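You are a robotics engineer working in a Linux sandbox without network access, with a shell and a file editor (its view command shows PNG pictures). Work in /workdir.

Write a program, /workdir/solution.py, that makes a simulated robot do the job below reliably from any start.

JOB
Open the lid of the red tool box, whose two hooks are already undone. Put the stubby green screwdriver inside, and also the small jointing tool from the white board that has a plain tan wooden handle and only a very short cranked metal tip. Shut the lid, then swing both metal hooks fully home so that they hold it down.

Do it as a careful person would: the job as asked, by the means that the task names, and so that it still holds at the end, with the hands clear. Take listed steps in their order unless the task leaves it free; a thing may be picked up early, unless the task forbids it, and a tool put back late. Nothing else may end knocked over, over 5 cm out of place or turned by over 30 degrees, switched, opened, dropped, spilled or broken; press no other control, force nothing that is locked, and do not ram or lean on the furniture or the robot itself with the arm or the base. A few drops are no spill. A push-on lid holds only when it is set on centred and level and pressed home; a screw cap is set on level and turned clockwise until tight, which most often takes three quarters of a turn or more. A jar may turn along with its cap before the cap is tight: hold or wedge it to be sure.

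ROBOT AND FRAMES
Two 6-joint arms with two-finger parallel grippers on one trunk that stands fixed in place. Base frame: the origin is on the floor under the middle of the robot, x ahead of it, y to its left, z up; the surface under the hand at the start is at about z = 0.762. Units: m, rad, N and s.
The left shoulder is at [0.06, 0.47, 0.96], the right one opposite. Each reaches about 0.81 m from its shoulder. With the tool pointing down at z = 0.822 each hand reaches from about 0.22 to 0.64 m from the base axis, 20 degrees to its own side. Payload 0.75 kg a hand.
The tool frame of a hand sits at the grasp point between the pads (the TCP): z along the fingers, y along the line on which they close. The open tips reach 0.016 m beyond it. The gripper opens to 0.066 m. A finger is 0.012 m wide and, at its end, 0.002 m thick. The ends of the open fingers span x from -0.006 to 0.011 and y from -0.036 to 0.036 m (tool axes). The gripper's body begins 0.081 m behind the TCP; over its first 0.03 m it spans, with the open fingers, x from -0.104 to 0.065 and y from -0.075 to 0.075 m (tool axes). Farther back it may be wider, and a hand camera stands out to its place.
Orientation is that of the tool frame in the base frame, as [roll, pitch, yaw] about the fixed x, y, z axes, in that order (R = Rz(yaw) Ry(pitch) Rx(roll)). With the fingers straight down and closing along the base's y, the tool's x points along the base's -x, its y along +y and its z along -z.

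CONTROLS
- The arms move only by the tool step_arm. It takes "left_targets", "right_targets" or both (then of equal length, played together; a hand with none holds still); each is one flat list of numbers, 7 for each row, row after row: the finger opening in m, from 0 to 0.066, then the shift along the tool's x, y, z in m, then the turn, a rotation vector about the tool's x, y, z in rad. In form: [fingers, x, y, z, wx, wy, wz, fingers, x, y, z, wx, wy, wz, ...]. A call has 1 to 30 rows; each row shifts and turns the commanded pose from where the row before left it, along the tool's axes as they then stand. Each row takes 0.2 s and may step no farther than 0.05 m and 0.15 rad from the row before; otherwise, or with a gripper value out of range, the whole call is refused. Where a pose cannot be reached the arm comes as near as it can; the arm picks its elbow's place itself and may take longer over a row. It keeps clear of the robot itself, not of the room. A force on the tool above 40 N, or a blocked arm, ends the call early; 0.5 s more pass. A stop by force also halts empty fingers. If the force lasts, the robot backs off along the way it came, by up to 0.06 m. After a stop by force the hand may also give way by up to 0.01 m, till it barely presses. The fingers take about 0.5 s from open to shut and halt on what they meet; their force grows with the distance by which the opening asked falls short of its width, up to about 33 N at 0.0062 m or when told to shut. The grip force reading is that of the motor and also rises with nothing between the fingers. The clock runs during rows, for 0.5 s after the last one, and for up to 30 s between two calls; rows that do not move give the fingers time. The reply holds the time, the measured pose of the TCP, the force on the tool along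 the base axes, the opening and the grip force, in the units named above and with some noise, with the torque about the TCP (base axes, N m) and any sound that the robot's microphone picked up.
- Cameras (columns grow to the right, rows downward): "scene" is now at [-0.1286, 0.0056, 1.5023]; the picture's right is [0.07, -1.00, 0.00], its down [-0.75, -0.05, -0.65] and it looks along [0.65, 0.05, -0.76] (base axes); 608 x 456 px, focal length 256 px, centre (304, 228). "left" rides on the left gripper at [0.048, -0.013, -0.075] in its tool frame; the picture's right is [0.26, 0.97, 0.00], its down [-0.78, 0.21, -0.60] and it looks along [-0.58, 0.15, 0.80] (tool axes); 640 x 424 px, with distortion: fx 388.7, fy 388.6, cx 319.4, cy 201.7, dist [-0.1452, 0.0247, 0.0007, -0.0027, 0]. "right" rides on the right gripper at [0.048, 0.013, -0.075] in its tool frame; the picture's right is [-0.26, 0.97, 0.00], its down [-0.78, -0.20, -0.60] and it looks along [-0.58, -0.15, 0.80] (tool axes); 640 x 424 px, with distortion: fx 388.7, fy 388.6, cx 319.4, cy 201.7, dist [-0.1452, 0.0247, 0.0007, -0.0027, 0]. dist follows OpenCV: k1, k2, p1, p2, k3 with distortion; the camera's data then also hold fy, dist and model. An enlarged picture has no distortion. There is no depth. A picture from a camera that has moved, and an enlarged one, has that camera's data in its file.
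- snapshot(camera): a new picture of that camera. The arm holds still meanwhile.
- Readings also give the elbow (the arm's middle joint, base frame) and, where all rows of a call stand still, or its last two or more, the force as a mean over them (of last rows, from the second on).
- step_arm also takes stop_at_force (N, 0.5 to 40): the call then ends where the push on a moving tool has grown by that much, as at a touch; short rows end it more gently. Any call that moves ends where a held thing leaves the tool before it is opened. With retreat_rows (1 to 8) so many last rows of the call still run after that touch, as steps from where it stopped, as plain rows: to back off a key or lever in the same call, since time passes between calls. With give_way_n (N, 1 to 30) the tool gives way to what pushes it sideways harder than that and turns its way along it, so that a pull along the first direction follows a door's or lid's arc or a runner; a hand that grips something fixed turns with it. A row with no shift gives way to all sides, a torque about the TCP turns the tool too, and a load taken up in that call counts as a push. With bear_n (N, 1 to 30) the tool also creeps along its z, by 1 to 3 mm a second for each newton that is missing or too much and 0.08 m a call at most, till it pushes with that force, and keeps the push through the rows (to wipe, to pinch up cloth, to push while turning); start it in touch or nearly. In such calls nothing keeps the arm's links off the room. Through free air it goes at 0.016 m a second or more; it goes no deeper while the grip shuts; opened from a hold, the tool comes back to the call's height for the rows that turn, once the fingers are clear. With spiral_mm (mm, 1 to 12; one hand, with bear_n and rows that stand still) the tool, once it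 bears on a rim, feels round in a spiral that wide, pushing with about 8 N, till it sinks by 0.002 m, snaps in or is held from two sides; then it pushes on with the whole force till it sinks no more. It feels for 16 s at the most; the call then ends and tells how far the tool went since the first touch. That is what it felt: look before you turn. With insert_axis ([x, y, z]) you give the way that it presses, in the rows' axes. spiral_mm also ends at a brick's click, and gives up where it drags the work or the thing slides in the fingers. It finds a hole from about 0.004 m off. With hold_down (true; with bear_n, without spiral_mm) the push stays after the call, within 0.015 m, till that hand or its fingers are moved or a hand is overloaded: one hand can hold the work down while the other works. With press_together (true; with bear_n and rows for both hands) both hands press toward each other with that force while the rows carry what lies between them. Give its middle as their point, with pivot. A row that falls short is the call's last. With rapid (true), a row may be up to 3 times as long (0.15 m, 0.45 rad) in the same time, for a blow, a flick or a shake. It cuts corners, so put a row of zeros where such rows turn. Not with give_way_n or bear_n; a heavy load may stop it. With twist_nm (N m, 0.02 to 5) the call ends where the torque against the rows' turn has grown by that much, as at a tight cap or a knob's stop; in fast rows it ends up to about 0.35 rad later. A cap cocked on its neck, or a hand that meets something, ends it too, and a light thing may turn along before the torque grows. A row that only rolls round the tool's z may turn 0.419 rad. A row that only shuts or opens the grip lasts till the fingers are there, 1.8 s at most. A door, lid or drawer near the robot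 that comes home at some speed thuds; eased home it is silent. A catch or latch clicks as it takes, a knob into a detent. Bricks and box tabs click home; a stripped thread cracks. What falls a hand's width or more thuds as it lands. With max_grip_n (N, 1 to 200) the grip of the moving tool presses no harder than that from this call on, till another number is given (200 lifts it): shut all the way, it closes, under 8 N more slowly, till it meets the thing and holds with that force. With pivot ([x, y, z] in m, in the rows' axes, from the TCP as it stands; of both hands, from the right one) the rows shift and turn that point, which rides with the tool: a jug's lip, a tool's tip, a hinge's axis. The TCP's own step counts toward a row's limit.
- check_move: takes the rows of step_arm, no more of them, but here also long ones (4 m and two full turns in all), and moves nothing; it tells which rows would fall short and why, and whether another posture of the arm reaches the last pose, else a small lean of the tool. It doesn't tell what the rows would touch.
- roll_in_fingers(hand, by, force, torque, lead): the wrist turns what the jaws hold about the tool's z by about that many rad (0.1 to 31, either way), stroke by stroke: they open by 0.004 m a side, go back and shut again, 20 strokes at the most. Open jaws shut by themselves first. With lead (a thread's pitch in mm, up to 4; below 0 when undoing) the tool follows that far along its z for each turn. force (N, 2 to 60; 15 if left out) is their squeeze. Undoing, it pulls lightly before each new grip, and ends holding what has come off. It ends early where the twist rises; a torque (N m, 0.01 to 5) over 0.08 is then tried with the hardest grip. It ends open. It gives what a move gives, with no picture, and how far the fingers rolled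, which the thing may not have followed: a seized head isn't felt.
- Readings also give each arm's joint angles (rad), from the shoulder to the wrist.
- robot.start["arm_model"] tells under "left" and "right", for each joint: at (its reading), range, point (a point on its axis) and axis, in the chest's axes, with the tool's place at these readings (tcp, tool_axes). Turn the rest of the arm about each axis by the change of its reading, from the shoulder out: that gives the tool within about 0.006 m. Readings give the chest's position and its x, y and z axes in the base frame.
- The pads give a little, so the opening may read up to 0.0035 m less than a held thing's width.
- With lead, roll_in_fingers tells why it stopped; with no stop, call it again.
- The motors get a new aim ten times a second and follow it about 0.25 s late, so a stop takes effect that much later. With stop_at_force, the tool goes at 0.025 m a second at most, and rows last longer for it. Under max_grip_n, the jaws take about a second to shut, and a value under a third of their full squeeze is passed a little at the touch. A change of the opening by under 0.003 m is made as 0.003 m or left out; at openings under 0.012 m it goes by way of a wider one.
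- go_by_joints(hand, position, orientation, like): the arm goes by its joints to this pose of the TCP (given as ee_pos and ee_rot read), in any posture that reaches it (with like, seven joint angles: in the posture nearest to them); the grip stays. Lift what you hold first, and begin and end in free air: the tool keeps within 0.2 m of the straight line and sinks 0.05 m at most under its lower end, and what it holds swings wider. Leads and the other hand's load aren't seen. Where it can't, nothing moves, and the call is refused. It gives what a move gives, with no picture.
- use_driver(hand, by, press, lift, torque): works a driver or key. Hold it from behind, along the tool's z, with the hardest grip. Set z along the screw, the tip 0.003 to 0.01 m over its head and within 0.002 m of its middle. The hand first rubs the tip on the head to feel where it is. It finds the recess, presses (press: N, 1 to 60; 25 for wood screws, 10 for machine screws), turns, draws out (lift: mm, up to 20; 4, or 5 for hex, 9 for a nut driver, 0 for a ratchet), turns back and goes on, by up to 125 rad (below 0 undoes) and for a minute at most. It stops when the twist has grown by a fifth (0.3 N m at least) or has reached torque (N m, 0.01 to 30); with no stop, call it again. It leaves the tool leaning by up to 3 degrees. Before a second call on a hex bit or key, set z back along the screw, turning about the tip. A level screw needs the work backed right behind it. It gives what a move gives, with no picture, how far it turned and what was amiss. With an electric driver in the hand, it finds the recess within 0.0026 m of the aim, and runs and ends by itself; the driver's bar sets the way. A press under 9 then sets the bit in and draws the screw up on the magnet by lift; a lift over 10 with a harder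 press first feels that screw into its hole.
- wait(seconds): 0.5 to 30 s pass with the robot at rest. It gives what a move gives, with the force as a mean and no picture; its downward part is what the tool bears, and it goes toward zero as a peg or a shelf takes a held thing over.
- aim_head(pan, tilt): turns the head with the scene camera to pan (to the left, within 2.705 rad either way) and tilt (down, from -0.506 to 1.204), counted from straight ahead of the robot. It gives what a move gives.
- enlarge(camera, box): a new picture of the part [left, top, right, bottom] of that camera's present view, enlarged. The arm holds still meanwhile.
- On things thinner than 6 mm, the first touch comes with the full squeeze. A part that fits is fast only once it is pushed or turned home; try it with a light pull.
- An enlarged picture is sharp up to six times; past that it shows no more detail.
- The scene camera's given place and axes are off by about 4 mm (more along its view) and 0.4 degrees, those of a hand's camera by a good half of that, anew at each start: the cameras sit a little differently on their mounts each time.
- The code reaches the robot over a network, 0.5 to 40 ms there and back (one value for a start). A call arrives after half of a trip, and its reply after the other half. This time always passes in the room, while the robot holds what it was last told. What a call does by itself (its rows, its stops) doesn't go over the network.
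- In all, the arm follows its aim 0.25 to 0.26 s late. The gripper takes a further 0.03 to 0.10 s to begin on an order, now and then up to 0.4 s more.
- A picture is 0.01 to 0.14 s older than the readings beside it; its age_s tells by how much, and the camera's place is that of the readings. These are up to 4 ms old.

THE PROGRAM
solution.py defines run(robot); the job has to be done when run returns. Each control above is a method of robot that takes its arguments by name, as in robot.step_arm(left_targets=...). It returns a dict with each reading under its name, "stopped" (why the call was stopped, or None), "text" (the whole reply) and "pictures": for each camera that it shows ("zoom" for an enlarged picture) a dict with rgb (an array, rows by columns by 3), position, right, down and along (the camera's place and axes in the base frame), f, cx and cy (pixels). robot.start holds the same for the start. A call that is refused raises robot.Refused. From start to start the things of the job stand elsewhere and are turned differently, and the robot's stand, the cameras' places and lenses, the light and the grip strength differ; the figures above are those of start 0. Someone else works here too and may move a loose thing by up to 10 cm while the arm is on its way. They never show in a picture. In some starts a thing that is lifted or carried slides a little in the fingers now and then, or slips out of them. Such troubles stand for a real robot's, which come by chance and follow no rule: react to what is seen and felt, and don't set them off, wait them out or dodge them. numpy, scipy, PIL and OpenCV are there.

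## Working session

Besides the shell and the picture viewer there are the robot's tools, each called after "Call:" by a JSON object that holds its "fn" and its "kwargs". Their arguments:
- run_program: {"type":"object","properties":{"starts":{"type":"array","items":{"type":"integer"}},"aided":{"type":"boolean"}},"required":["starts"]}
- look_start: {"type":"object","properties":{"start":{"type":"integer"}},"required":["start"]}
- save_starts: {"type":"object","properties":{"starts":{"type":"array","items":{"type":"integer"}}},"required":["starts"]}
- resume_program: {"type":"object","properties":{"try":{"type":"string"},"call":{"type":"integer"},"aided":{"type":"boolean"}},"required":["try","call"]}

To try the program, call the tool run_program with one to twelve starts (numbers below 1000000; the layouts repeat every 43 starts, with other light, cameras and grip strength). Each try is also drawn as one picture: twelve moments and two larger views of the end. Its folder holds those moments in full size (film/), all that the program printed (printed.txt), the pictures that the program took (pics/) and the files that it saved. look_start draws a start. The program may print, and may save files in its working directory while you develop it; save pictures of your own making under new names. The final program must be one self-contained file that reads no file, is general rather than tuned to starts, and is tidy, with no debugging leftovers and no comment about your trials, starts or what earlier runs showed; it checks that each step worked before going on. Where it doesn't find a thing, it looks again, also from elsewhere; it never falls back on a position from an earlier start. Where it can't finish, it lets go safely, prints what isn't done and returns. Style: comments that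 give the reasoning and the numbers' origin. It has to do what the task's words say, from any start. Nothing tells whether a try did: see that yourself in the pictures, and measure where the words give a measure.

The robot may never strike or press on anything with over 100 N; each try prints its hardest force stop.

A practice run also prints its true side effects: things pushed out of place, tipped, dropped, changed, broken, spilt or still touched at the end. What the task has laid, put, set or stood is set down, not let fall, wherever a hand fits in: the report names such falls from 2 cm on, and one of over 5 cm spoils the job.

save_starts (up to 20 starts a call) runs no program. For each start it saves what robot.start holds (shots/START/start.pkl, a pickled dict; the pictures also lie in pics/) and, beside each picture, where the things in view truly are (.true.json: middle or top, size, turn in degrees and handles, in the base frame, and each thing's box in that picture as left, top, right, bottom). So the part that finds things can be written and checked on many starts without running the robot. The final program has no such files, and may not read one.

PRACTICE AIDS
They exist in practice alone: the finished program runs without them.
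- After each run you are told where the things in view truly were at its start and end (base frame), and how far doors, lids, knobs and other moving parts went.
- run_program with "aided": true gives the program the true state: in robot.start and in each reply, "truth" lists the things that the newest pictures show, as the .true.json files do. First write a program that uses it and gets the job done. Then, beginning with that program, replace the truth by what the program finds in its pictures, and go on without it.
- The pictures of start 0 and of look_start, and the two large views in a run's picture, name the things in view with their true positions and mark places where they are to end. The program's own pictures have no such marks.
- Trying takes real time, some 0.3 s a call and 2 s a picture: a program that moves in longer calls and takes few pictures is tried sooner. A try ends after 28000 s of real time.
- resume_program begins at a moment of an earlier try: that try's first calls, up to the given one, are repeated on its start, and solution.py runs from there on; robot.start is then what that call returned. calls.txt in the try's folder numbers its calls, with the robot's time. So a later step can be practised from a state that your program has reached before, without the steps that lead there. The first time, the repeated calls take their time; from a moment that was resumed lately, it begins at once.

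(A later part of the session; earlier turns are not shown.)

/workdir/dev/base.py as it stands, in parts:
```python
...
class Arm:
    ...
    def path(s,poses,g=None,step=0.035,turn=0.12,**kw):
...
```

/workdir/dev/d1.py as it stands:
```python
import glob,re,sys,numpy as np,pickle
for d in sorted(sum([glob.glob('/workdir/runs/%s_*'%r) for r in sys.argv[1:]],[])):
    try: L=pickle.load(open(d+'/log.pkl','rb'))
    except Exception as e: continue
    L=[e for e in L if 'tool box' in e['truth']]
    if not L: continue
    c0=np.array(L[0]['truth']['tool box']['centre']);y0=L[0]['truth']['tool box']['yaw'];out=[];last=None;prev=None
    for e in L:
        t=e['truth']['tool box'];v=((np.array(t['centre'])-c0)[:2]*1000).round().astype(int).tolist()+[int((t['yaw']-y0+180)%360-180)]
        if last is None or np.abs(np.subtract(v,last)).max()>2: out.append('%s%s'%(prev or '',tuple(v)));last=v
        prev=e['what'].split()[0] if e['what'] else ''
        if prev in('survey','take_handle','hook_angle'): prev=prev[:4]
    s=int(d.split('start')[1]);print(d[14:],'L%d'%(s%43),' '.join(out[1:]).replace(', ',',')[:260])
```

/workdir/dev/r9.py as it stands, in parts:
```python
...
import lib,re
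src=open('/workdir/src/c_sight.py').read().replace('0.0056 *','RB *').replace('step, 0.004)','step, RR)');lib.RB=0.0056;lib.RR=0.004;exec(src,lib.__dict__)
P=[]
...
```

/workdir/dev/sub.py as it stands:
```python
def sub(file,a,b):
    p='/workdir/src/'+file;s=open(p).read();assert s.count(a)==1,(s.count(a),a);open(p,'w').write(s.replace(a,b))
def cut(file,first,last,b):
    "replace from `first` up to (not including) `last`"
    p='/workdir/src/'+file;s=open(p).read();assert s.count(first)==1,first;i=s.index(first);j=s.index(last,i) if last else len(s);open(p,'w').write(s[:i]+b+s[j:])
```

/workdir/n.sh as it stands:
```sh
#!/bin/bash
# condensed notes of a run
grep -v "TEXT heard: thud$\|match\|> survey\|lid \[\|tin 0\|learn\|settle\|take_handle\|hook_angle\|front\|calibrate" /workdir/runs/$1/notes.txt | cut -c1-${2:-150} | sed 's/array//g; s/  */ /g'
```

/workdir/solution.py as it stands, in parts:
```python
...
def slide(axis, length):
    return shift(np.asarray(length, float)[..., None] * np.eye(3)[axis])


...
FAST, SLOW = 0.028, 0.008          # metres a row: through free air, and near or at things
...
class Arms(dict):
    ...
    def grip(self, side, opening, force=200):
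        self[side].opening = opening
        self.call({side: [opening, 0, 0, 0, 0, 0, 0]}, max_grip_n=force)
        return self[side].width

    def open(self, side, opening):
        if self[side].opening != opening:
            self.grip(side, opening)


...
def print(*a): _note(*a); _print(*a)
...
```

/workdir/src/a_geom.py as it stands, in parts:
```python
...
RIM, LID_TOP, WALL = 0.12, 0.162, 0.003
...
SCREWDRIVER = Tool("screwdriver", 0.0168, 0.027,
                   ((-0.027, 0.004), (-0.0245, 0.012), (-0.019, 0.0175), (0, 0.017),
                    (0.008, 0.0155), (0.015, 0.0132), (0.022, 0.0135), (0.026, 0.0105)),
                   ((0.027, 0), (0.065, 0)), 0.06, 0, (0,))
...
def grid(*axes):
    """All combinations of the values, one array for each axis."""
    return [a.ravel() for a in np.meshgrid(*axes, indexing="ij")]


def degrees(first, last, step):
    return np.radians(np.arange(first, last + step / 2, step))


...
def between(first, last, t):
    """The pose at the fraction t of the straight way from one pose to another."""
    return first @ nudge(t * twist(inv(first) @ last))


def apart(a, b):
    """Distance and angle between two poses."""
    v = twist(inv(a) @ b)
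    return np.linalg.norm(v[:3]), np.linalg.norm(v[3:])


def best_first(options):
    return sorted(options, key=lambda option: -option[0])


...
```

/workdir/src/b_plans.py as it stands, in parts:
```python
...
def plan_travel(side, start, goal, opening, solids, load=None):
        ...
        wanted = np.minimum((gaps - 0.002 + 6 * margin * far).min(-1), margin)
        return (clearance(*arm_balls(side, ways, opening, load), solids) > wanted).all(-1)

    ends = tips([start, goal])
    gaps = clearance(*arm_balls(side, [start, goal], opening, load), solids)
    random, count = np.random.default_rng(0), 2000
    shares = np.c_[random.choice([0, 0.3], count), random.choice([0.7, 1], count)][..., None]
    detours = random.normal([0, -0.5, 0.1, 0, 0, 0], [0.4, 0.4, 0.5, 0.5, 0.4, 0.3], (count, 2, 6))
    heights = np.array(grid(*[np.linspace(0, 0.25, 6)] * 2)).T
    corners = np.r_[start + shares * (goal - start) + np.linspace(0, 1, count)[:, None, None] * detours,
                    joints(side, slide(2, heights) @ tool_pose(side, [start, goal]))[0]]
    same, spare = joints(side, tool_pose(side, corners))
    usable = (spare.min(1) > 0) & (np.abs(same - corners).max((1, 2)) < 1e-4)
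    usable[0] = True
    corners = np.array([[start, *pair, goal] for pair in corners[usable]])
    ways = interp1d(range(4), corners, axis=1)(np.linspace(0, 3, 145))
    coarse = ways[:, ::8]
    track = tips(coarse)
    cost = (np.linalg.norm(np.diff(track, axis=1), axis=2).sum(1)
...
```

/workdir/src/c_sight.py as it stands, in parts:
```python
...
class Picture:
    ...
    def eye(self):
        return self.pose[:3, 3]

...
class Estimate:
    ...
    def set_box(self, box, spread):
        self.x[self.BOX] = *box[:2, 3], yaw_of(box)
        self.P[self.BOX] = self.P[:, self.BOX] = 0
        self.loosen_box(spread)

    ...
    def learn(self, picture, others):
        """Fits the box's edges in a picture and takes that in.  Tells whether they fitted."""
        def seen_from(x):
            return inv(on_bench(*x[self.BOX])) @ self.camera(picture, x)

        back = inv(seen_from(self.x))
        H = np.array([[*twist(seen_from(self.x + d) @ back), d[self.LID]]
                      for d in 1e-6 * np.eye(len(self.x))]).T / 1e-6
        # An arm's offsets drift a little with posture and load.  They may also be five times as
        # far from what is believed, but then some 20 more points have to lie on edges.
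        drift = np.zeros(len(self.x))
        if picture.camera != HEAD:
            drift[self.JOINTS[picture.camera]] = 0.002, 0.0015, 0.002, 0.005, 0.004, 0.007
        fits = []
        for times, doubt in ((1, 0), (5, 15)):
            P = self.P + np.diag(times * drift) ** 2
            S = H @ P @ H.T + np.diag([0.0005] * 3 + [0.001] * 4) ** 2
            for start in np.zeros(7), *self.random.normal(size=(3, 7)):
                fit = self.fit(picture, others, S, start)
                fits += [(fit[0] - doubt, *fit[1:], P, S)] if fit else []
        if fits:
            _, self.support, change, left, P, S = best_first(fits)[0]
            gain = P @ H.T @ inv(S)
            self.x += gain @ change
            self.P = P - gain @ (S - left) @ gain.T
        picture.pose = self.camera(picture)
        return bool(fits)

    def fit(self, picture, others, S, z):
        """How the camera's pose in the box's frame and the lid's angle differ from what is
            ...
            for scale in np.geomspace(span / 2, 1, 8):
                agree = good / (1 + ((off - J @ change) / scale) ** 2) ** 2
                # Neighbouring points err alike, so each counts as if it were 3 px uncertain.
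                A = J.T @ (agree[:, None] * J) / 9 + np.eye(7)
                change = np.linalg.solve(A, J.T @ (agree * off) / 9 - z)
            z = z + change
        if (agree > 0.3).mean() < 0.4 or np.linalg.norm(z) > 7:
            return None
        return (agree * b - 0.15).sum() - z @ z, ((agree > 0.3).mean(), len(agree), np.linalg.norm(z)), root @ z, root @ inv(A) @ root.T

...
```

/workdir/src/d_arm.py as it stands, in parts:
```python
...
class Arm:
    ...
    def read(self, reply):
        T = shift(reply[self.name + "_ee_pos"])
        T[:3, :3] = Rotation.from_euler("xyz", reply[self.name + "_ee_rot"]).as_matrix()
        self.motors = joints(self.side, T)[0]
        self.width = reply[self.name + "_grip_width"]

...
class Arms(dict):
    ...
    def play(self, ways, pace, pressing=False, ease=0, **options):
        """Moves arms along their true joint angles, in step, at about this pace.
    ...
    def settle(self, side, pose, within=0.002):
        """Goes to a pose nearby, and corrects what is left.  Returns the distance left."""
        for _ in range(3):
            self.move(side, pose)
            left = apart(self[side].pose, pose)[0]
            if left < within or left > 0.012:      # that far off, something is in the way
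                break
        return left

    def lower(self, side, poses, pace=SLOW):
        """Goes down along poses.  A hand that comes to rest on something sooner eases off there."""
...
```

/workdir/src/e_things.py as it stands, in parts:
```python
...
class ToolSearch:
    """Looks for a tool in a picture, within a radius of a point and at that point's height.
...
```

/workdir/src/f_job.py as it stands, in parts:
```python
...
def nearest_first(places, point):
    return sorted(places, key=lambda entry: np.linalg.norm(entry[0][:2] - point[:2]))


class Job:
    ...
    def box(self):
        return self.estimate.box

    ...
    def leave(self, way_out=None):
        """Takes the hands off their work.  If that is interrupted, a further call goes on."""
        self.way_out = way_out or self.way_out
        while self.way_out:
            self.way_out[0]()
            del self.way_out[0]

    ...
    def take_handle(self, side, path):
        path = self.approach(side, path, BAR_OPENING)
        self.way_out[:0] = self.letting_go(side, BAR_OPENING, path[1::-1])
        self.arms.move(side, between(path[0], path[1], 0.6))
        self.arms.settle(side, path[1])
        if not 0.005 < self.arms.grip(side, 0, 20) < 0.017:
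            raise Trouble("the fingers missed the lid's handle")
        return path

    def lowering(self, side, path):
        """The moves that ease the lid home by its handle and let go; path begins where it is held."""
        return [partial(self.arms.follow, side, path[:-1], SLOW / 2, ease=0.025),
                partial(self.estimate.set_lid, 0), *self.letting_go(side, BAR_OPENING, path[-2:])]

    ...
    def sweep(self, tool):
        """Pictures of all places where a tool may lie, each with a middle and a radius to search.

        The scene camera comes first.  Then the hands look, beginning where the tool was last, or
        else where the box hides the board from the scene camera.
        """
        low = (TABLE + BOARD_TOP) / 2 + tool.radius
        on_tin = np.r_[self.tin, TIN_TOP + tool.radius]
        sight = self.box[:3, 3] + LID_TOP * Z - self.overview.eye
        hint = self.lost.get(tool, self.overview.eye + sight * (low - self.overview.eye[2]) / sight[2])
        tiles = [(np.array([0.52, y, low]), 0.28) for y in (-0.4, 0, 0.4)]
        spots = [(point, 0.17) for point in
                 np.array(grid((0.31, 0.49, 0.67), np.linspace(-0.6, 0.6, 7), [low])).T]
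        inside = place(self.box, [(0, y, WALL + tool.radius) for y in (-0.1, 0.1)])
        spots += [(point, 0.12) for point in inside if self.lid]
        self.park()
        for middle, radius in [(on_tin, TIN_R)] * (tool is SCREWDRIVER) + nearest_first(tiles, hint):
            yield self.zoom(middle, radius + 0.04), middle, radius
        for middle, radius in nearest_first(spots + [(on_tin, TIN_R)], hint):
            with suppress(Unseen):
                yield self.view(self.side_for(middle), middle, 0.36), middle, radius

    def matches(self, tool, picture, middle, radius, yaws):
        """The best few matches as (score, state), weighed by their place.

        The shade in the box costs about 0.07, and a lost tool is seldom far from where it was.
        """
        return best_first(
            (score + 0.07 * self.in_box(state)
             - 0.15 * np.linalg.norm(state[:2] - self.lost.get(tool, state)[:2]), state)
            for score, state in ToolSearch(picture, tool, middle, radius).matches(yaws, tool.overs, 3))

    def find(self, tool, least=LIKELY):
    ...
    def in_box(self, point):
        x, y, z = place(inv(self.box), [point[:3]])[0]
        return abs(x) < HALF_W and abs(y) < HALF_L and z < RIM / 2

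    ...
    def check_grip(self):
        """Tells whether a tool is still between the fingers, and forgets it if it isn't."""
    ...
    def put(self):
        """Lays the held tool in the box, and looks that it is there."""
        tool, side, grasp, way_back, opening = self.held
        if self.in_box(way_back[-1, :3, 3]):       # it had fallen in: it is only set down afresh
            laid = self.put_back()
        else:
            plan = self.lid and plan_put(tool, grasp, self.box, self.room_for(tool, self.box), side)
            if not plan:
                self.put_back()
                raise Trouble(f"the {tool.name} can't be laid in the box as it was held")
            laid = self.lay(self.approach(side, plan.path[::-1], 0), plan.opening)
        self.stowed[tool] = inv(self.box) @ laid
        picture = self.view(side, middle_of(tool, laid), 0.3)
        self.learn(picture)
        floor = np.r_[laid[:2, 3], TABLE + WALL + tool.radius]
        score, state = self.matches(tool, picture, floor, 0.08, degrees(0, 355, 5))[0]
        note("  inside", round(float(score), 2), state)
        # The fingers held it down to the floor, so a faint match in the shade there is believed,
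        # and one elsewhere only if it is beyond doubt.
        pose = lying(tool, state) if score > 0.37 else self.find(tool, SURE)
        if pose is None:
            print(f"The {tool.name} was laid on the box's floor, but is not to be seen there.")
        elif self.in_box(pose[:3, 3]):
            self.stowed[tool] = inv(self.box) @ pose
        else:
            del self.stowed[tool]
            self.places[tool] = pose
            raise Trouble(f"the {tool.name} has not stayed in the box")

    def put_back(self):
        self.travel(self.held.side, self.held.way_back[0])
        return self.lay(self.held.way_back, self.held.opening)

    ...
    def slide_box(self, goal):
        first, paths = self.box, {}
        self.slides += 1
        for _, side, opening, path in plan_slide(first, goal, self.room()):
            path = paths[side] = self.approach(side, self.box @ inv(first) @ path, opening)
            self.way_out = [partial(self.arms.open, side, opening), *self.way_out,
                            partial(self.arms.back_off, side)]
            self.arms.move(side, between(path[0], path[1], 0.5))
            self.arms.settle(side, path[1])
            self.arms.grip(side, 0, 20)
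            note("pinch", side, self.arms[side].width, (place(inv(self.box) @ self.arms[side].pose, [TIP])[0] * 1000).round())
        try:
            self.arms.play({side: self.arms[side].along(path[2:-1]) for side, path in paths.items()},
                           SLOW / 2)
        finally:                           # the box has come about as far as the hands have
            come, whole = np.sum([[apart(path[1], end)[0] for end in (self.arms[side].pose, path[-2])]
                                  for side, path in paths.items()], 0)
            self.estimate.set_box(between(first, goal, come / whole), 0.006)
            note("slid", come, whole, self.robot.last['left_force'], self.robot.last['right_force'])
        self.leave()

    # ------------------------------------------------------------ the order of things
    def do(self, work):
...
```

```bash
cd /workdir/dev; python - <<'E'
from sub import *
sub('f_job.py','''        """The moves that ease the lid home by its handle and let go; path begins where it is held."""
        return [partial(self.arms.follow, side, path[:-1], SLOW / 2, ease=0.025),
''','''        """The moves that ease the lid home by its handle and let go, from where it is held.

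        The hand aims 3 mm low, so that the lid rests before the fingers open.
        """
        down = np.array([*path[:-2], slide(2, -0.003) @ path[-2]])
        return [partial(self.arms.follow, side, down, SLOW / 2, ease=0.03),
''')
sub('c_sight.py','_, self.support, change,','_, change,')
sub('c_sight.py',' ((agree > 0.3).mean(), len(agree), np.linalg.norm(z)),','')
sub('f_job.py','''        self.arms.grip(side, 0, 20)
            note("pinch"''' if 0 else '''            note("slid", come, whole, self.robot.last['left_force'], self.robot.last['right_force'])
''','')
E
cd ..; cat mk.sh; cat > mk.sh <<'E'
#!/bin/bash
# with extras: the development build; without: the final one, without its notes
if [ $# -gt 0 ]; then cat src/[a-y]_*.py "$@" > solution.py
else cat src/[a-y]_*.py | grep -v '^ *note(' > solution.py; fi
wc -l solution.py
E
./mk.sh; awk 'length>100{print FILENAME":"FNR": "length": "$0}' src/*.py | grep -v "note("; python -m pyflakes solution.py 2>&1 | head
```

```text
#!/bin/bash
cd /workdir; cat src/[a-y]_*.py "$@" > solution.py; python -m py_compile solution.py && wc -l solution.py
2009 solution.py
src/b_plans.py:122: 105:             states = np.concatenate(states[best, None] + spread * steps * [0.2, 0.1, 0.25, 0.002, 0.002])
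src/b_plans.py:280: 104:     corners = np.r_[start + shares * (goal - start) + np.linspace(0, 1, count)[:, None, None] * detours,
src/c_sight.py:60: 101:         """What a camera in the same place would see of a level square if it looked straight down."""
src/e_things.py:80: 101:             skin = [soft[k] / (soft[k] + 0.01) / (1 + (soft[k - 6] / 0.012) ** 2) for k in range(12)]
src/f_job.py:175: 101:         _, x, y, yaw, angle = max(found, key=lambda match: match[0] + 0.05 * (match[-1] == self.lid))
src/f_job.py:285: 102:         if fork:           # 3 degrees up take the lid's weight off the fork, which else drags the box
src/f_job.py:301: 103:         hint = self.lost.get(tool, self.overview.eye + sight * (low - self.overview.eye[2]) / sight[2])
src/f_job.py:308: 101:         for middle, radius in [(on_tin, TIN_R)] * (tool is SCREWDRIVER) + nearest_first(tiles, hint):
src/f_job.py:322: 103:             for score, state in ToolSearch(picture, tool, middle, radius).matches(yaws, tool.overs, 3))
src/f_job.py:350: 102:         score, state = self.matches(tool, picture, state[:3], 0.04, state[3] + degrees(-20, 20, 5))[0]
src/f_job.py:599: 101:             self.arms.play({side: self.arms[side].along(path[2:-1]) for side, path in paths.items()},
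src/f_job.py:602: 102:             come, whole = np.sum([[apart(path[1], end)[0] for end in (self.arms[side].pose, path[-2])]
src/f_job.py:647: 103:         for step in (self.leave, lambda: self.check_grip() and self.put_back(), self.leave, self.park):
python3.13: No module named pyflakes
```

```bash
cd /workdir/dev; python - <<'E'
from sub import *
sub('b_plans.py','''            states = np.concatenate(states[best, None] + spread * steps * [0.2, 0.1, 0.25, 0.002, 0.002])
''','''            steps *= [0.2, 0.1, 0.25, 0.002, 0.002]
            states = np.concatenate(states[best, None] + spread * steps)
''')
sub('b_plans.py','''    heights = np.array(grid(*[np.linspace(0, 0.25, 6)] * 2)).T
    corners = np.r_[start + shares * (goal - start) + np.linspace(0, 1, count)[:, None, None] * detours,
''','''    detours *= np.linspace(0, 1, count)[:, None, None]
    heights = np.array(grid(*[np.linspace(0, 0.25, 6)] * 2)).T
    corners = np.r_[start + shares * (goal - start) + detours,
''')
sub('c_sight.py','What a camera in the same place would see of a level square if it looked straight down.','What a camera in this place would see of a level square if it looked straight down.')
sub('e_things.py','''            skin = [soft[k] / (soft[k] + 0.01) / (1 + (soft[k - 6] / 0.012) ** 2) for k in range(12)]
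''','''            skin = [across / (across + 0.01) / (1 + (along / 0.012) ** 2)
                    for across, along in zip(soft, soft[6:] + soft[:6])]
''')
sub('f_job.py','key=lambda match: match[0] + 0.05 * (match[-1] == self.lid))','key=lambda fit: fit[0] + 0.05 * (fit[-1] == self.lid))')
sub('f_job.py','''        if fork:           # 3 degrees up take the lid's weight off the fork, which else drags the box
''','''        if fork:           # 3 degrees up take the lid off the fork, which would drag the box along
''')
sub('f_job.py','''        sight = self.box[:3, 3] + LID_TOP * Z - self.overview.eye
        hint = self.lost.get(tool, self.overview.eye + sight * (low - self.overview.eye[2]) / sight[2])
        tiles = [(np.array([0.52, y, low]), 0.28) for y in (-0.4, 0, 0.4)]
''','''        eye = self.overview.eye
        sight = self.box[:3, 3] + LID_TOP * Z - eye
        hint = self.lost.get(tool, eye + sight * (low - eye[2]) / sight[2])
        tiles = nearest_first([(np.array([0.52, y, low]), 0.28) for y in (-0.4, 0, 0.4)], hint)
''')
sub('f_job.py','(tool is SCREWDRIVER) + nearest_first(tiles, hint):','(tool is SCREWDRIVER) + tiles:')
sub('f_job.py','''        return best_first(
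            (score + 0.07 * self.in_box(state)
             - 0.15 * np.linalg.norm(state[:2] - self.lost.get(tool, state)[:2]), state)
            for score, state in ToolSearch(picture, tool, middle, radius).matches(yaws, tool.overs, 3))
''','''        found = ToolSearch(picture, tool, middle, radius).matches(yaws, tool.overs, 3)
        return best_first(
            (score + 0.07 * self.in_box(state)
             - 0.15 * np.linalg.norm(state[:2] - self.lost.get(tool, state)[:2]), state)
            for score, state in found)
''')
sub('f_job.py','''        score, state = self.matches(tool, picture, state[:3], 0.04, state[3] + degrees(-20, 20, 5))[0]
''','''        yaws = state[3] + degrees(-20, 20, 5)
        score, state = self.matches(tool, picture, state[:3], 0.04, yaws)[0]
''')
cut('f_job.py','''        try:
            self.arms.play({side: self.arms[side].along(path[2:-1])''','''        self.leave()

    # ------------------------------------------------------------ the order''','''        ways = {side: self.arms[side].along(path[2:-1]) for side, path in paths.items()}
        try:
            self.arms.play(ways, SLOW / 2)
        finally:                           # the box has come about as far as the hands have
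            come = sum(apart(path[1], self.arms[side].pose)[0] for side, path in paths.items())
            whole = sum(apart(path[1], path[-2])[0] for path in paths.values())
            self.estimate.set_box(between(first, goal, come / whole), 0.006)
''')
sub('f_job.py','''        for step in (self.leave, lambda: self.check_grip() and self.put_back(), self.leave, self.park):
''','''        def set_down():
            if self.check_grip():
                self.put_back()

        for step in self.leave, set_down, self.leave, self.park:
''')
p='/workdir/src/a_geom.py'; s=open(p).read()
open(p,'w').write('''"""Puts the stubby screwdriver and the short jointer into the red tool box and hooks its lid shut.

Things are found by fitting their known shapes to the pictures.  The same fits of the box tell
how far each arm truly is from where its motors say.  Every move is planned against a model of
the arms and of what stands on the bench, since the box leaves them little room and reach.

The job goes in steps: open the lid, stow each tool, shut the lid, push each hook home.  Before
every step the robot looks afresh at how things stand, so one that has failed, a tool that has
slipped or a thing that someone has moved only means that the step is planned and done again.
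"""
'''+s)
E
cd ..; ./mk.sh; awk 'length>100{print FNR": "length": "$0}' solution.py; cat > /tmp/unused.py <<'E'
import ast,re,collections
src=open('/workdir/solution.py').read(); t=ast.parse(src)
loads=collections.Counter(n.id for n in ast.walk(t) if isinstance(n,ast.Name) and isinstance(n.ctx,ast.Load))
attrs=collections.Counter(n.attr for n in ast.walk(t) if isinstance(n,ast.Attribute) and isinstance(n.ctx,ast.Load))
for n in t.body:
    for m in ast.walk(n) if isinstance(n,ast.Assign) else []:
        if isinstance(m,ast.Name) and isinstance(m.ctx,ast.Store) and not loads[m.id]: print('const',m.id)
    if isinstance(n,(ast.FunctionDef,ast.ClassDef)) and not loads[n.name]: print('def',n.name)
    if isinstance(n,(ast.Import,ast.ImportFrom)):
        for a in n.names:
            if not loads[(a.asname or a.name)]: print('import',a.name)
    if isinstance(n,ast.ClassDef):
        for f in n.body:
            if isinstance(f,ast.FunctionDef) and not attrs[f.name] and not f.name.startswith('__'): print('method',f.name)
for n in ast.walk(t):
    if isinstance(n,ast.Attribute) and isinstance(n.ctx,ast.Store) and not attrs[n.attr]: print('attr',n.attr)
    if isinstance(n,ast.FunctionDef):
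        l={m.id for m in ast.walk(n) if isinstance(m,ast.Name) and isinstance(m.ctx,ast.Load)}
        s={m.id for m in ast.walk(n) if isinstance(m,ast.Name) and isinstance(m.ctx,ast.Store)}|{a.arg for a in n.args.args}
        if s-l-{'_','self'}: print('local',n.name,s-l-{'_'})
import builtins
defined={m.id for m in ast.walk(t) if isinstance(m,ast.Name) and isinstance(m.ctx,ast.Store)}|{a.arg for a in ast.walk(t) if isinstance(a,ast.arg)}|{n.name for n in ast.walk(t) if isinstance(n,(ast.FunctionDef,ast.ClassDef,ast.ExceptHandler))}|{(a.asname or a.name) for a in ast.walk(t) if isinstance(a,ast.alias)}|set(dir(builtins))
print('undefined',set(loads)-defined)
E
python /tmp/unused.py; grep -n "settle(" solution.py; grep -n "options" src/d_arm.py
```

```text
2029 solution.py
def run
local put {'opening'}
undefined set()
1187:    def settle(self, side, pose, within=0.002):
1578:        self.arms.settle(side, path[1])
1762:        self.arms.settle(side, self.places[tool] @ path[1], 0.004)
1770:        self.arms.settle(side, between(path[1], path[2], 0.25))
1795:        self.arms.settle(side, way[0], 0.005)
1875:        self.arms.settle(side, path[1], 0.003)
1951:            self.arms.settle(side, path[1])
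77:    def call(self, rows, **options):
80:                                        **options)
90:    def play(self, ways, pace, pressing=False, ease=0, **options):
109:                       for side, way in ways.items()}, **options)
```

```bash
cd /workdir/dev; python - <<'E'
from sub import *
sub('d_arm.py','def play(self, ways, pace, pressing=False, ease=0, **options):','def play(self, ways, pace, pressing=False, ease=0):')
sub('d_arm.py','for side, way in ways.items()}, **options)','for side, way in ways.items()})')
sub('d_arm.py','and corrects what is left.  Returns the distance left."""','and corrects what is left."""')
sub('d_arm.py','''                break
        return left
''','''                break
        note("  settle", side, round(left * 1000, 1))
''')
sub('f_job.py','tool, side, grasp, way_back, opening = self.held\n','tool, side, grasp, way_back, _ = self.held\n')
E
sed -i "/^_wrap(Arms, 'settle'/d" z_log.py; cd ..; ./mk.sh dev/z_log.py; python -m py_compile solution.py
```

```text
2097 solution.py
```

Call:
{"fn": "run_program", "kwargs": {"starts": [253,265,277,228,235,238,240,249,254,255,231,236], "aided": true}}

```text
start 253: the program ran to its end; ended at 448 s after 174 calls; force stops 0; side effects: none; picture: runs/035_start253/film.png
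truly, at the start (base frame, m): tool box lid middle [0.373, -0.072, 0.915], turned to -0.0 degrees (shut 0.0, open 105.0); stubby screwdriver middle [0.38, 0.26, 0.939], turned -90.0 degrees; tool box middle [0.373, -0.072, 0.822], turned -89.0 degrees; short jointer middle [0.674, -0.383, 0.792], turned 67.0 degrees; right tool box hook middle [0.272, -0.217, 0.869], turned to 50.3 degrees (shut 0.0, open 80.0); left tool box hook middle [0.265, 0.068, 0.869], turned to 50.3 degrees (shut 0.0, open 80.0); lid middle [0.38, 0.26, 0.921], turned -90.0 degrees; emulsion tin middle [0.38, 0.26, 0.84], turned -90.0 degrees
truly, at the end (base frame, m): tool box lid middle [0.375, -0.069, 0.915], turned to -0.0 degrees (shut 0.0, open 105.0); tool box middle [0.376, -0.069, 0.822], turned -89.0 degrees; right tool box hook middle [0.273, -0.19, 0.889], turned to 0.0 degrees (shut 0.0, open 80.0); left tool box hook middle [0.269, 0.048, 0.889], turned to 0.0 degrees (shut 0.0, open 80.0); lid middle [0.38, 0.26, 0.921], turned -90.0 degrees
truly, parts that move: tool box lid turns from 0 (shut) to 105 (open) degrees: -0 at the start, -0 to 105 on the way, -0 at the end; right tool box hook turns from 0 (shut) to 80 (open) degrees: 50.3 at the start, -0 to 52.2 on the way, 0 at the end; left tool box hook turns from 0 (shut) to 80 (open) degrees: 50.3 at the start, -0 to 52.2 on the way, 0 at the end; safety drawer slides from 0 (shut) to 330 (open) mm: 0 at the start, 0 to 0 on the way, 0 at the end
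Trying again, as the jointer is not where it was.
Both tools are in the box; the lid is shut and both hooks are home.

start 265: the program ran to its end; ended at 380 s after 152 calls; force stops 0; side effects: none; picture: runs/035_start265/film.png
truly, at the start (base frame, m): tool box lid middle [0.378, -0.105, 0.915], turned to -0.0 degrees (shut 0.0, open 105.0); stubby screwdriver middle [0.38, 0.31, 0.939], turned -90.0 degrees; tool box middle [0.378, -0.105, 0.822], turned -95.0 degrees; short jointer middle [0.674, -0.333, 0.792], turned 67.0 degrees; right tool box hook middle [0.261, -0.238, 0.869], turned to 50.3 degrees (shut 0.0, open 80.0); left tool box hook middle [0.287, 0.046, 0.869], turned to 50.3 degrees (shut 0.0, open 80.0); lid middle [0.38, 0.31, 0.921], turned -90.0 degrees; emulsion tin middle [0.38, 0.31, 0.84], turned -90.0 degrees
truly, at the end (base frame, m): tool box lid middle [0.381, -0.106, 0.915], turned to -0.0 degrees (shut 0.0, open 105.0); tool box middle [0.381, -0.106, 0.822], turned -96.0 degrees; right tool box hook middle [0.266, -0.214, 0.889], turned to 0.0 degrees (shut 0.0, open 80.0); left tool box hook middle [0.289, 0.023, 0.889], turned to 0.0 degrees (shut 0.0, open 80.0); lid middle [0.38, 0.31, 0.921], turned -90.0 degrees; emulsion tin middle [0.38, 0.31, 0.84], turned -90.0 degrees
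truly, parts that move: tool box lid turns from 0 (shut) to 105 (open) degrees: -0 at the start, -0 to 105 on the way, -0 at the end; right tool box hook turns from 0 (shut) to 80 (open) degrees: 50.3 at the start, -0 to 51.9 on the way, 0 at the end; left tool box hook turns from 0 (shut) to 80 (open) degrees: 50.3 at the start, -0 to 51.9 on the way, 0 at the end; safety drawer slides from 0 (shut) to 330 (open) mm: 0 at the start, 0 to 0 on the way, 0 at the end
Both tools are in the box; the lid is shut and both hooks are home.

start 277: the program ran to its end; ended at 383 s after 153 calls; force stops 0; side effects: none; picture: runs/035_start277/film.png
truly, at the start (base frame, m): tool box lid middle [0.373, -0.114, 0.915], turned to -0.0 degrees (shut 0.0, open 105.0); stubby screwdriver middle [0.38, 0.31, 0.939], turned -90.0 degrees; tool box middle [0.373, -0.114, 0.822], turned -96.0 degrees; short jointer middle [0.674, -0.333, 0.792], turned 67.0 degrees; right tool box hook middle [0.254, -0.245, 0.869], turned to 50.3 degrees (shut 0.0, open 80.0); left tool box hook middle [0.285, 0.039, 0.869], turned to 50.3 degrees (shut 0.0, open 80.0); lid middle [0.38, 0.31, 0.921], turned -90.0 degrees; emulsion tin middle [0.38, 0.31, 0.84], turned -90.0 degrees; tan rag middle [0.563, -0.114, 0.765], its own corners [[0.588, -0.022, 0.769], [0.509, -0.144, 0.763], [0.59, -0.202, 0.767], [0.51, -0.082, 0.763]], 62% lying open
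truly, at the end (base frame, m): tool box lid middle [0.379, -0.11, 0.915], turned to -0.0 degrees (shut 0.0, open 105.0); tool box middle [0.379, -0.11, 0.822], turned -98.0 degrees; right tool box hook middle [0.26, -0.214, 0.889], turned to 0.0 degrees (shut 0.0, open 80.0); left tool box hook middle [0.291, 0.022, 0.889], turned to 0.0 degrees (shut 0.0, open 80.0); lid middle [0.38, 0.31, 0.921], turned -90.0 degrees; emulsion tin middle [0.38, 0.31, 0.84], turned -90.0 degrees
truly, parts that move: tool box lid turns from 0 (shut) to 105 (open) degrees: -0 at the start, -0 to 105 on the way, -0 at the end; right tool box hook turns from 0 (shut) to 80 (open) degrees: 50.3 at the start, -0 to 51.8 on the way, 0 at the end; left tool box hook turns from 0 (shut) to 80 (open) degrees: 50.3 at the start, -0 to 51.8 on the way, 0 at the end; safety drawer slides from 0 (shut) to 330 (open) mm: 0 at the start, 0 to 0 on the way, 0 at the end
Both tools are in the box; the lid is shut and both hooks are home.

start 228: the program ran to its end; ended at 377 s after 147 calls; force stops 0; side effects: none; picture: runs/035_start228/film.png
truly, at the start (base frame, m): tool box lid middle [0.443, -0.073, 0.915], turned to -0.0 degrees (shut 0.0, open 105.0); stubby screwdriver middle [0.38, 0.31, 0.939], turned -90.0 degrees; tool box middle [0.443, -0.073, 0.822], turned 85.0 degrees; short jointer middle [0.674, -0.333, 0.792], turned 67.0 degrees; lid middle [0.38, 0.31, 0.921], turned -90.0 degrees; emulsion tin middle [0.38, 0.31, 0.84], turned -90.0 degrees
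truly, at the end (base frame, m): tool box lid middle [0.439, -0.075, 0.915], turned to -0.0 degrees (shut 0.0, open 105.0); tool box middle [0.439, -0.075, 0.822], turned 85.0 degrees; right tool box hook middle [0.554, 0.033, 0.89], turned to 0.0 degrees (shut 0.0, open 80.0); left tool box hook middle [0.532, -0.204, 0.89], turned to 0.0 degrees (shut 0.0, open 80.0); lid middle [0.38, 0.31, 0.921], turned -90.0 degrees; emulsion tin middle [0.38, 0.31, 0.84], turned -90.0 degrees
truly, parts that move: tool box lid turns from 0 (shut) to 105 (open) degrees: -0 at the start, -0 to 105 on the way, -0 at the end; right tool box hook turns from 0 (shut) to 80 (open) degrees: 50 at the start, -0 to 51.5 on the way, 0 at the end; left tool box hook turns from 0 (shut) to 80 (open) degrees: 50 at the start, -0 to 51.6 on the way, 0 at the end; safety drawer slides from 0 (shut) to 330 (open) mm: 0 at the start, 0 to 0 on the way, 0 at the end
Both tools are in the box; the lid is shut and both hooks are home.

start 235: the program ran to its end; ended at 429 s after 141 calls; force stops 0; side effects: none; picture: runs/035_start235/film.png
truly, at the start (base frame, m): tool box lid middle [0.446, -0.123, 0.915], turned to -0.0 degrees (shut 0.0, open 105.0); stubby screwdriver middle [0.48, 0.21, 0.939], turned -90.0 degrees; tool box middle [0.446, -0.123, 0.822], turned 103.0 degrees; short jointer middle [0.774, -0.433, 0.792], turned 67.0 degrees; lid middle [0.48, 0.21, 0.921], turned -90.0 degrees; emulsion tin middle [0.48, 0.21, 0.84], turned -90.0 degrees
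truly, at the end (base frame, m): tool box lid middle [0.445, -0.129, 0.915], turned to -0.0 degrees (shut 0.0, open 105.0); tool box middle [0.445, -0.129, 0.822], turned 102.0 degrees; right tool box hook middle [0.523, 0.009, 0.889], turned to 0.0 degrees (shut 0.0, open 80.0); left tool box hook middle [0.571, -0.224, 0.889], turned to 0.0 degrees (shut 0.0, open 80.0)
truly, parts that move: tool box lid turns from 0 (shut) to 105 (open) degrees: -0 at the start, -0 to 105 on the way, -0 at the end; right tool box hook turns from 0 (shut) to 80 (open) degrees: 50.3 at the start, -0 to 51.7 on the way, 0 at the end; safety drawer slides from 0 (shut) to 330 (open) mm: 0 at the start, 0 to 0 on the way, 0 at the end; left tool box hook turns from 0 (shut) to 80 (open) degrees: 51 at the start, -0 to 51.7 on the way, 0 at the end; fixings drawer slides from 0 (shut) to 330 (open) mm: 0 at the start, 0 to 0 on the way, 0 at the end
Both tools are in the box; the lid is shut and both hooks are home.

start 238: the program ran to its end; ended at 512 s after 200 calls; force stops 0; side effects: none; picture: runs/035_start238/film.png
truly, at the start (base frame, m): tool box lid middle [0.366, -0.136, 0.915], turned to -0.0 degrees (shut 0.0, open 105.0); stubby screwdriver middle [0.38, 0.21, 0.939], turned -90.0 degrees; tool box middle [0.366, -0.136, 0.822], turned 69.0 degrees; short jointer middle [0.674, -0.433, 0.792], turned 67.0 degrees; left tool box hook middle [0.411, -0.307, 0.869], turned to 50.3 degrees (shut 0.0, open 80.0); lid middle [0.38, 0.21, 0.921], turned -90.0 degrees; emulsion tin middle [0.38, 0.21, 0.84], turned -90.0 degrees; tan rag middle [0.563, -0.213, 0.765], its own corners [[0.588, -0.122, 0.769], [0.509, -0.244, 0.763], [0.59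, -0.302, 0.767], [0.51, -0.182, 0.763]], 62% lying open
truly, at the end (base frame, m): tool box lid middle [0.367, -0.118, 0.915], turned to -0.0 degrees (shut 0.0, open 105.0); tool box middle [0.367, -0.118, 0.822], turned 79.0 degrees; right tool box hook middle [0.492, -0.02, 0.889], turned to 0.0 degrees (shut 0.0, open 80.0); left tool box hook middle [0.447, -0.254, 0.889], turned to 0.0 degrees (shut 0.0, open 80.0); lid middle [0.38, 0.21, 0.921], turned -90.0 degrees
truly, parts that move: tool box lid turns from 0 (shut) to 105 (open) degrees: -0 at the start, -0 to 105 on the way, -0 at the end; left tool box hook turns from 0 (shut) to 80 (open) degrees: 50.3 at the start, -0 to 52 on the way, 0 at the end; right tool box hook turns from 0 (shut) to 80 (open) degrees: 50.3 at the start, -0 to 52.1 on the way, 0 at the end
Trying again, as the fingers missed the jointer.
Both tools are in the box; the lid is shut and both hooks are home.

start 240: the program ran to its end; ended at 671 s after 284 calls; force stops 0; side effects: tool box was pushed out of place; picture: runs/035_start240/film.png
truly, at the start (base frame, m): tool box lid middle [0.445, -0.15, 0.915], turned to -0.0 degrees (shut 0.0, open 105.0); stubby screwdriver middle [0.38, 0.21, 0.939], turned -90.0 degrees; tool box middle [0.445, -0.15, 0.822], turned 80.0 degrees; short jointer middle [0.674, -0.433, 0.792], turned 67.0 degrees; lid middle [0.38, 0.21, 0.921], turned -90.0 degrees; emulsion tin middle [0.38, 0.21, 0.84], turned -90.0 degrees
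truly, at the end (base frame, m): tool box lid middle [0.367, -0.036, 0.915], turned to -0.0 degrees (shut 0.0, open 105.0); tool box middle [0.367, -0.036, 0.822], turned 69.0 degrees; right tool box hook middle [0.506, 0.039, 0.889], turned to 0.0 degrees (shut 0.0, open 80.0); left tool box hook middle [0.423, -0.184, 0.889], turned to 0.0 degrees (shut 0.0, open 80.0); lid middle [0.392, 0.247, 0.921], turned -87.0 degrees
truly, parts that move: tool box lid turns from 0 (shut) to 105 (open) degrees: -0 at the start, -0 to 105 on the way, -0 at the end; right tool box hook turns from 0 (shut) to 80 (open) degrees: 50.1 at the start, -0 to 52.4 on the way, 0 at the end; left tool box hook turns from 0 (shut) to 80 (open) degrees: 50.9 at the start, -0 to 52.9 on the way, 0 at the end; fixings drawer slides from 0 (shut) to 330 (open) mm: 0 at the start, 0 to 0 on the way, 0 at the end
Trying again, as stopped in row 5 (right hand): the held thing left the tool; the commanded pose is now the measured one.
Trying again, as the box is not where it was.
Both tools are in the box; the lid is shut and both hooks are home.

start 249: the program ran to its end; ended at 423 s after 165 calls; force stops 0; side effects: none; picture: runs/035_start249/film.png
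truly, at the start (base frame, m): tool box lid middle [0.365, -0.082, 0.915], turned to -0.0 degrees (shut 0.0, open 105.0); stubby screwdriver middle [0.38, 0.26, 0.939], turned -90.0 degrees; tool box middle [0.365, -0.082, 0.822], turned 112.0 degrees; short jointer middle [0.674, -0.383, 0.792], turned 67.0 degrees; right tool box hook middle [0.408, 0.09, 0.87], turned to 50.2 degrees (shut 0.0, open 80.0); lid middle [0.38, 0.26, 0.921], turned -90.0 degrees; emulsion tin middle [0.38, 0.26, 0.84], turned -90.0 degrees
truly, at the end (base frame, m): tool box lid middle [0.359, -0.129, 0.915], turned to -0.0 degrees (shut 0.0, open 105.0); tool box middle [0.358, -0.129, 0.822], turned 101.0 degrees; right tool box hook middle [0.438, 0.008, 0.889], turned to 0.0 degrees (shut 0.0, open 80.0); left tool box hook middle [0.484, -0.226, 0.889], turned to 0.0 degrees (shut 0.0, open 80.0); lid middle [0.38, 0.26, 0.921], turned -90.0 degrees
truly, parts that move: tool box lid turns from 0 (shut) to 105 (open) degrees: -0 at the start, -0 to 105 on the way, -0 at the end; right tool box hook turns from 0 (shut) to 80 (open) degrees: 50.2 at the start, -0 to 54.7 on the way, 0 at the end; left tool box hook turns from 0 (shut) to 80 (open) degrees: 50 at the start, -0 to 54.9 on the way, 0 at the end; fixings drawer slides from 0 (shut) to 330 (open) mm: 0 at the start, 0 to 0 on the way, 0 at the end; safety drawer slides from 0 (shut) to 330 (open) mm: 0 at the start, 0 to 0 on the way, 0 at the end
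Both tools are in the box; the lid is shut and both hooks are home.

start 254: the program ran to its end; ended at 469 s after 164 calls; force stops 0; side effects: none; picture: runs/035_start254/film.png
truly, at the start (base frame, m): tool box lid middle [0.413, -0.161, 0.915], turned to -0.0 degrees (shut 0.0, open 105.0); stubby screwdriver middle [0.38, 0.26, 0.939], turned -90.0 degrees; tool box middle [0.413, -0.161, 0.822], turned 110.0 degrees; short jointer middle [0.674, -0.383, 0.792], turned 67.0 degrees; lid middle [0.38, 0.26, 0.921], turned -90.0 degrees; emulsion tin middle [0.38, 0.26, 0.84], turned -90.0 degrees
truly, at the end (base frame, m): tool box lid middle [0.417, -0.166, 0.915], turned to -0.0 degrees (shut 0.0, open 105.0); tool box middle [0.416, -0.166, 0.822], turned 109.0 degrees; right tool box hook middle [0.477, -0.02, 0.89], turned to 0.0 degrees (shut 0.0, open 80.0); left tool box hook middle [0.554, -0.245, 0.89], turned to 0.0 degrees (shut 0.0, open 80.0); lid middle [0.38, 0.26, 0.921], turned -90.0 degrees
truly, parts that move: tool box lid turns from 0 (shut) to 105 (open) degrees: -0 at the start, -0 to 105 on the way, -0 at the end; left tool box hook turns from 0 (shut) to 80 (open) degrees: 50.1 at the start, -0 to 52.2 on the way, 0 at the end; right tool box hook turns from 0 (shut) to 80 (open) degrees: 50.4 at the start, -0 to 52.3 on the way, 0 at the end
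Both tools are in the box; the lid is shut and both hooks are home.

start 255: the program ran to its end; ended at 394 s after 156 calls; force stops 0; side effects: none; picture: runs/035_start255/film.png
truly, at the start (base frame, m): tool box lid middle [0.417, -0.069, 0.915], turned to -0.0 degrees (shut 0.0, open 105.0); stubby screwdriver middle [0.38, 0.31, 0.939], turned -90.0 degrees; tool box middle [0.417, -0.069, 0.822], turned 81.0 degrees; short jointer middle [0.674, -0.333, 0.792], turned 67.0 degrees; lid middle [0.38, 0.31, 0.921], turned -90.0 degrees; emulsion tin middle [0.38, 0.31, 0.84], turned -90.0 degrees
truly, at the end (base frame, m): tool box lid middle [0.414, -0.063, 0.915], turned to -0.0 degrees (shut 0.0, open 105.0); tool box middle [0.414, -0.063, 0.822], turned 81.0 degrees; right tool box hook middle [0.536, 0.037, 0.889], turned to 0.0 degrees (shut 0.0, open 80.0); left tool box hook middle [0.498, -0.198, 0.889], turned to 0.0 degrees (shut 0.0, open 80.0); lid middle [0.38, 0.31, 0.921], turned -90.0 degrees; emulsion tin middle [0.38, 0.31, 0.84], turned -90.0 degrees
truly, parts that move: tool box lid turns from 0 (shut) to 105 (open) degrees: -0 at the start, -0 to 105 on the way, -0 at the end; right tool box hook turns from 0 (shut) to 80 (open) degrees: 50.2 at the start, -0 to 51.7 on the way, 0 at the end; safety drawer slides from 0 (shut) to 330 (open) mm: 0 at the start, 0 to 0 on the way, 0 at the end; left tool box hook turns from 0 (shut) to 80 (open) degrees: 50.4 at the start, -0 to 51.7 on the way, 0 at the end
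Both tools are in the box; the lid is shut and both hooks are home.

start 231: the program ran to its end; ended at 418 s after 168 calls; force stops 0; side effects: none; picture: runs/035_start231/film.png
truly, at the start (base frame, m): tool box lid middle [0.393, -0.155, 0.915], turned to -0.0 degrees (shut 0.0, open 105.0); stubby screwdriver middle [0.38, 0.26, 0.939], turned -90.0 degrees; tool box middle [0.393, -0.154, 0.822], turned -61.0 degrees; short jointer middle [0.674, -0.383, 0.792], turned 67.0 degrees; right tool box hook middle [0.371, -0.33, 0.87], turned to 50.0 degrees (shut 0.0, open 80.0); left tool box hook middle [0.232, -0.08, 0.869], turned to 50.8 degrees (shut 0.0, open 80.0); lid middle [0.38, 0.26, 0.921], turned -90.0 degrees; emulsion tin middle [0.38, 0.26, 0.84], turned -90.0 degrees
truly, at the end (base frame, m): tool box lid middle [0.393, -0.155, 0.915], turned to -0.0 degrees (shut 0.0, open 105.0); tool box middle [0.394, -0.154, 0.822], turned -61.0 degrees; right tool box hook middle [0.36, -0.309, 0.889], turned to 0.0 degrees (shut 0.0, open 80.0); left tool box hook middle [0.245, -0.101, 0.889], turned to 0.0 degrees (shut 0.0, open 80.0); lid middle [0.38, 0.26, 0.921], turned -90.0 degrees
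truly, parts that move: tool box lid turns from 0 (shut) to 105 (open) degrees: -0 at the start, -0 to 105 on the way, -0 at the end; right tool box hook turns from 0 (shut) to 80 (open) degrees: 50 at the start, -0 to 51.9 on the way, 0 at the end; left tool box hook turns from 0 (shut) to 80 (open) degrees: 50.8 at the start, -0 to 52.6 on the way, 0 at the end
Both tools are in the box; the lid is shut and both hooks are home.

start 236: the program ran to its end; ended at 443 s after 164 calls; force stops 0; side effects: none; picture: runs/035_start236/film.png
truly, at the start (base frame, m): tool box lid middle [0.412, -0.232, 0.915], turned to -0.0 degrees (shut 0.0, open 105.0); stubby screwdriver middle [0.38, 0.11, 0.939], turned -90.0 degrees; tool box middle [0.412, -0.232, 0.822], turned 69.0 degrees; short jointer middle [0.674, -0.533, 0.792], turned 67.0 degrees; lid middle [0.38, 0.11, 0.921], turned -90.0 degrees; tan rag middle [0.563, -0.314, 0.765], its own corners [[0.588, -0.222, 0.769], [0.509, -0.344, 0.763], [0.59, -0.402, 0.767], [0.51, -0.282, 0.763]], 62% lying open; plasterboard offcut middle [0.635, 0.628, 0.768], turned -90.0 degrees; plywood spot board middle [0.36, 0.76, 0.773], turned -90.0 degrees
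truly, at the end (base frame, m): tool box lid middle [0.421, -0.24, 0.915], turned to -0.0 degrees (shut 0.0, open 105.0); tool box middle [0.421, -0.24, 0.822], turned 91.0 degrees; right tool box hook middle [0.523, -0.119, 0.889], turned to 0.0 degrees (shut 0.0, open 80.0); left tool box hook middle [0.528, -0.357, 0.889], turned to 0.0 degrees (shut 0.0, open 80.0); plywood spot board middle [0.36, 0.76, 0.773], turned -90.0 degrees
truly, parts that move: tool box lid turns from 0 (shut) to 105 (open) degrees: -0 at the start, -0 to 105 on the way, -0 at the end; right tool box hook turns from 0 (shut) to 80 (open) degrees: 50.3 at the start, -0 to 52.7 on the way, 0 at the end; left tool box hook turns from 0 (shut) to 80 (open) degrees: 51 at the start, -0 to 52.5 on the way, 0 at the end
Both tools are in the box; the lid is shut and both hooks are home.
```

```bash
cd /workdir; python dev/d1.py 035; ./n.sh 035_start240 150 | grep -v "settle\|lower\|> survey\|tin \|truth tool box" | sed -n 6,75p
```

```text
035_start228 L13 take(-4,-2,0)
035_start231 L16 shut_hook(3,-3,0) shut_hook(1,0,0)
035_start235 L20 take(-3,-3,-1) shut_hook(-1,-6,-1)
035_start236 L21 take(-3,-1,0) slide_box(8,-1,23) shut_hook(9,-8,22)
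035_start238 L23 take(-3,7,0) slide_box(2,15,11) take(1,20,11)
035_start240 L25 take(-4,-2,0) slide_box(-27,16,6) pick(-117,47,25) put(-111,49,27) slide_box(-28,19,18) surv(-82,114,-11) shut_hook(-78,114,-11)
035_start249 L34 take(-44,-72,-10) slide_box(-6,-47,-11)
035_start253 L38 shut_hook(3,-3,1) shut_hook(3,3,0)
035_start254 L39 shut_hook(3,-5,-1)
035_start255 L40 take(-3,5,0)
035_start265 L7 shut_hook(3,-6,0) shut_hook(3,-1,-1)
035_start277 L19 take(4,-1,-1) shut_hook(6,4,-2)
[43] room 5 2 [-24. 14. 6.]
[43] > slide_box
[48] pinch 1 0.0039 [ -0. -198. 98.]
[54] pinch -1 0.0051 [ 3. 195. 101.]
[63] room 5 9 False
[63] > stow screwdriver
[63] > pick screwdriver
[66] spot 0.87 [ 0.385 0.229 0.94 -1.569 0. ] [-0.1 -3.1 -0. ]
[68] spot 0.5 [ 0.384 0.235 0.94 -1.602 0. ] [-6.4 -1.5 -0.4]
[70] spot 0.43 [ 0.384 0.235 0.94 -1.602 0. ] [0.1 0. 0. ]
[75] grip screwdriver 0.0345
[76] truth stubby screwdriver [0.38, 0.209, 0.94] -> [0.38, 0.209, 1.009] -90.0
[76] > put
[77] truth stubby screwdriver [0.38, 0.209, 1.009] -> [0.469, -0.108, 0.934] -77.0
[80] truth stubby screwdriver [0.472, -0.107, 0.933] -> [0.469, -0.107, 0.79] -78.0
[83] truth stubby screwdriver [0.469, -0.107, 0.794] -> [0.466, -0.108, 0.782] -77.0
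[87] inside 0.87 [ 0.467 -0.089 0.782 4.973 0. ]
[90] room 4 9 False
[90] > stow jointer
[90] > pick jointer
[93] spot 0.63 [ 0.645 -0.444 0.793 1.058 0. ] [ 2. -3.1 0.6]
[95] spot 0.44 [ 0.646 -0.442 0.793 1.072 0. ] [ 2.1 0.7 -0.1]
[97] spot 0.42 [ 0.643 -0.446 0.793 1.05 0. ] [-4.3 0.4 -0.1]
[101] grip jointer 0.0242
[102] truth short jointer [0.674, -0.433, 0.792] -> [0.673, -0.489, 0.804] 45.0
[102] STOPPED stopped in row 5 (right hand): the held thing left the tool; the commanded pose is now the measured one
[102] Trying again, as stopped in row 5 (right hand): the held thing left the tool; the commanded pose is now the measured one.
[107] > find jointer
[119] confirm 0.34 [ 0.42 -0.335 0.778 -0.223 0. ] 0.7744 42.0
[121] confirm 0.35 [ 0.424 -0.338 0.778 6.083 1. ] 0.7832 43.0
[167] confirm 0.59 [ 0.642 -0.493 0.793 0.741 0. ] 0.7976 37.0
[169] confirm 0.62 [ 0.644 -0.491 0.793 0.75 0. ] 0.8003 40.0
[171] confirm 0.25 [ 0.538 -0.715 0.775 4.432 1. ] 0.7509 36.0
[173] confirm 0.36 [ 0.755 -0.414 0.793 3.782 1. ] 0.7953 29.0
[176] room 4 7 False
[176] > stow jointer
[176] > pick jointer
[178] spot 0.59 [ 0.643 -0.49 0.793 0.769 0. ] [-0.3 1. -0.2]
[180] spot 0.48 [ 0.65 -0.487 0.793 0.785 0. ] [ 7. -1.7 0.3]
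[182] spot 0.41 [ 0.649 -0.488 0.793 0.81 0. ] [-1.3 -1.1 0.2]
[187] truth short jointer [0.673, -0.489, 0.804] -> [0.679, -0.495, 0.804] 42.0
[187] grip jointer 0.0235
[188] truth short jointer [0.679, -0.495, 0.804] -> [0.677, -0.487, 0.845] 43.0
[188] truth pointing jointer [0.785, -0.474, 0.792] -> [0.793, -0.496, 0.792] 44.0
[188] > put
[189] truth stubby screwdriver [0.466, -0.108, 0.782] -> [0.365, -0.063, 0.782] -58.0
[189] truth short jointer [0.677, -0.487, 0.845] -> [0.403, -0.139, 0.929] 107.0
[191] truth short jointer [0.403, -0.139, 0.929] -> [0.383, -0.116, 0.934] 115.0
[192] truth short jointer [0.383, -0.116, 0.934] -> [0.39, -0.12, 0.932] 114.0
[193] truth short jointer [0.39, -0.12, 0.932] -> [0.391, -0.113, 0.805] 115.0
[196] truth stubby screwdriver [0.364, -0.062, 0.782] -> [0.376, -0.057, 0.782] -57.0
[196] truth short jointer [0.39, -0.114, 0.806] -> [0.401, -0.132, 0.779] 119.0
[200] inside 0.6 [ 0.409 -0.18 0.778 1.964 0. ]
[203] room 3 -3 [ 73. -58. -8.]
[203] > slide_box
[211] pinch 1 0.0039 [ 1. -199. 102.]
[217] pinch -1 0.0039 [ 1. 198. 99.]
[218] truth stubby screwdriver [0.375, -0.055, 0.783] -> [0.425, -0.076, 0.782] -62.0
[218] truth short jointer [0.401, -0.129, 0.78] -> [0.445, -0.153, 0.779] 114.0
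[219] truth stubby screwdriver [0.425, -0.076, 0.782] -> [0.465, -0.094, 0.782] -66.0
[219] truth short jointer [0.445, -0.153, 0.779] -> [0.481, -0.172, 0.779] 110.0
[227] room 3 9 False
[227] > shut_lid
[228] TEXT right hand out of reach, approached as far as the arm can: row 17 (row 17: the arm would meet the robot's body; short by 0.016 m and 0.105 
[229] truth stubby screwdriver [0.465, -0.094, 0.782] -> [0.423, -0.027, 0.782] -96.0
[229] truth short jointer [0.481, -0.172, 0.779] -> [0.401, -0.105, 0.779] 79.0
[231] Trying again, as the box is not where it was.
[235] room 3 1 False
[235] > shut_lid
[258] > shut_hook -1
```

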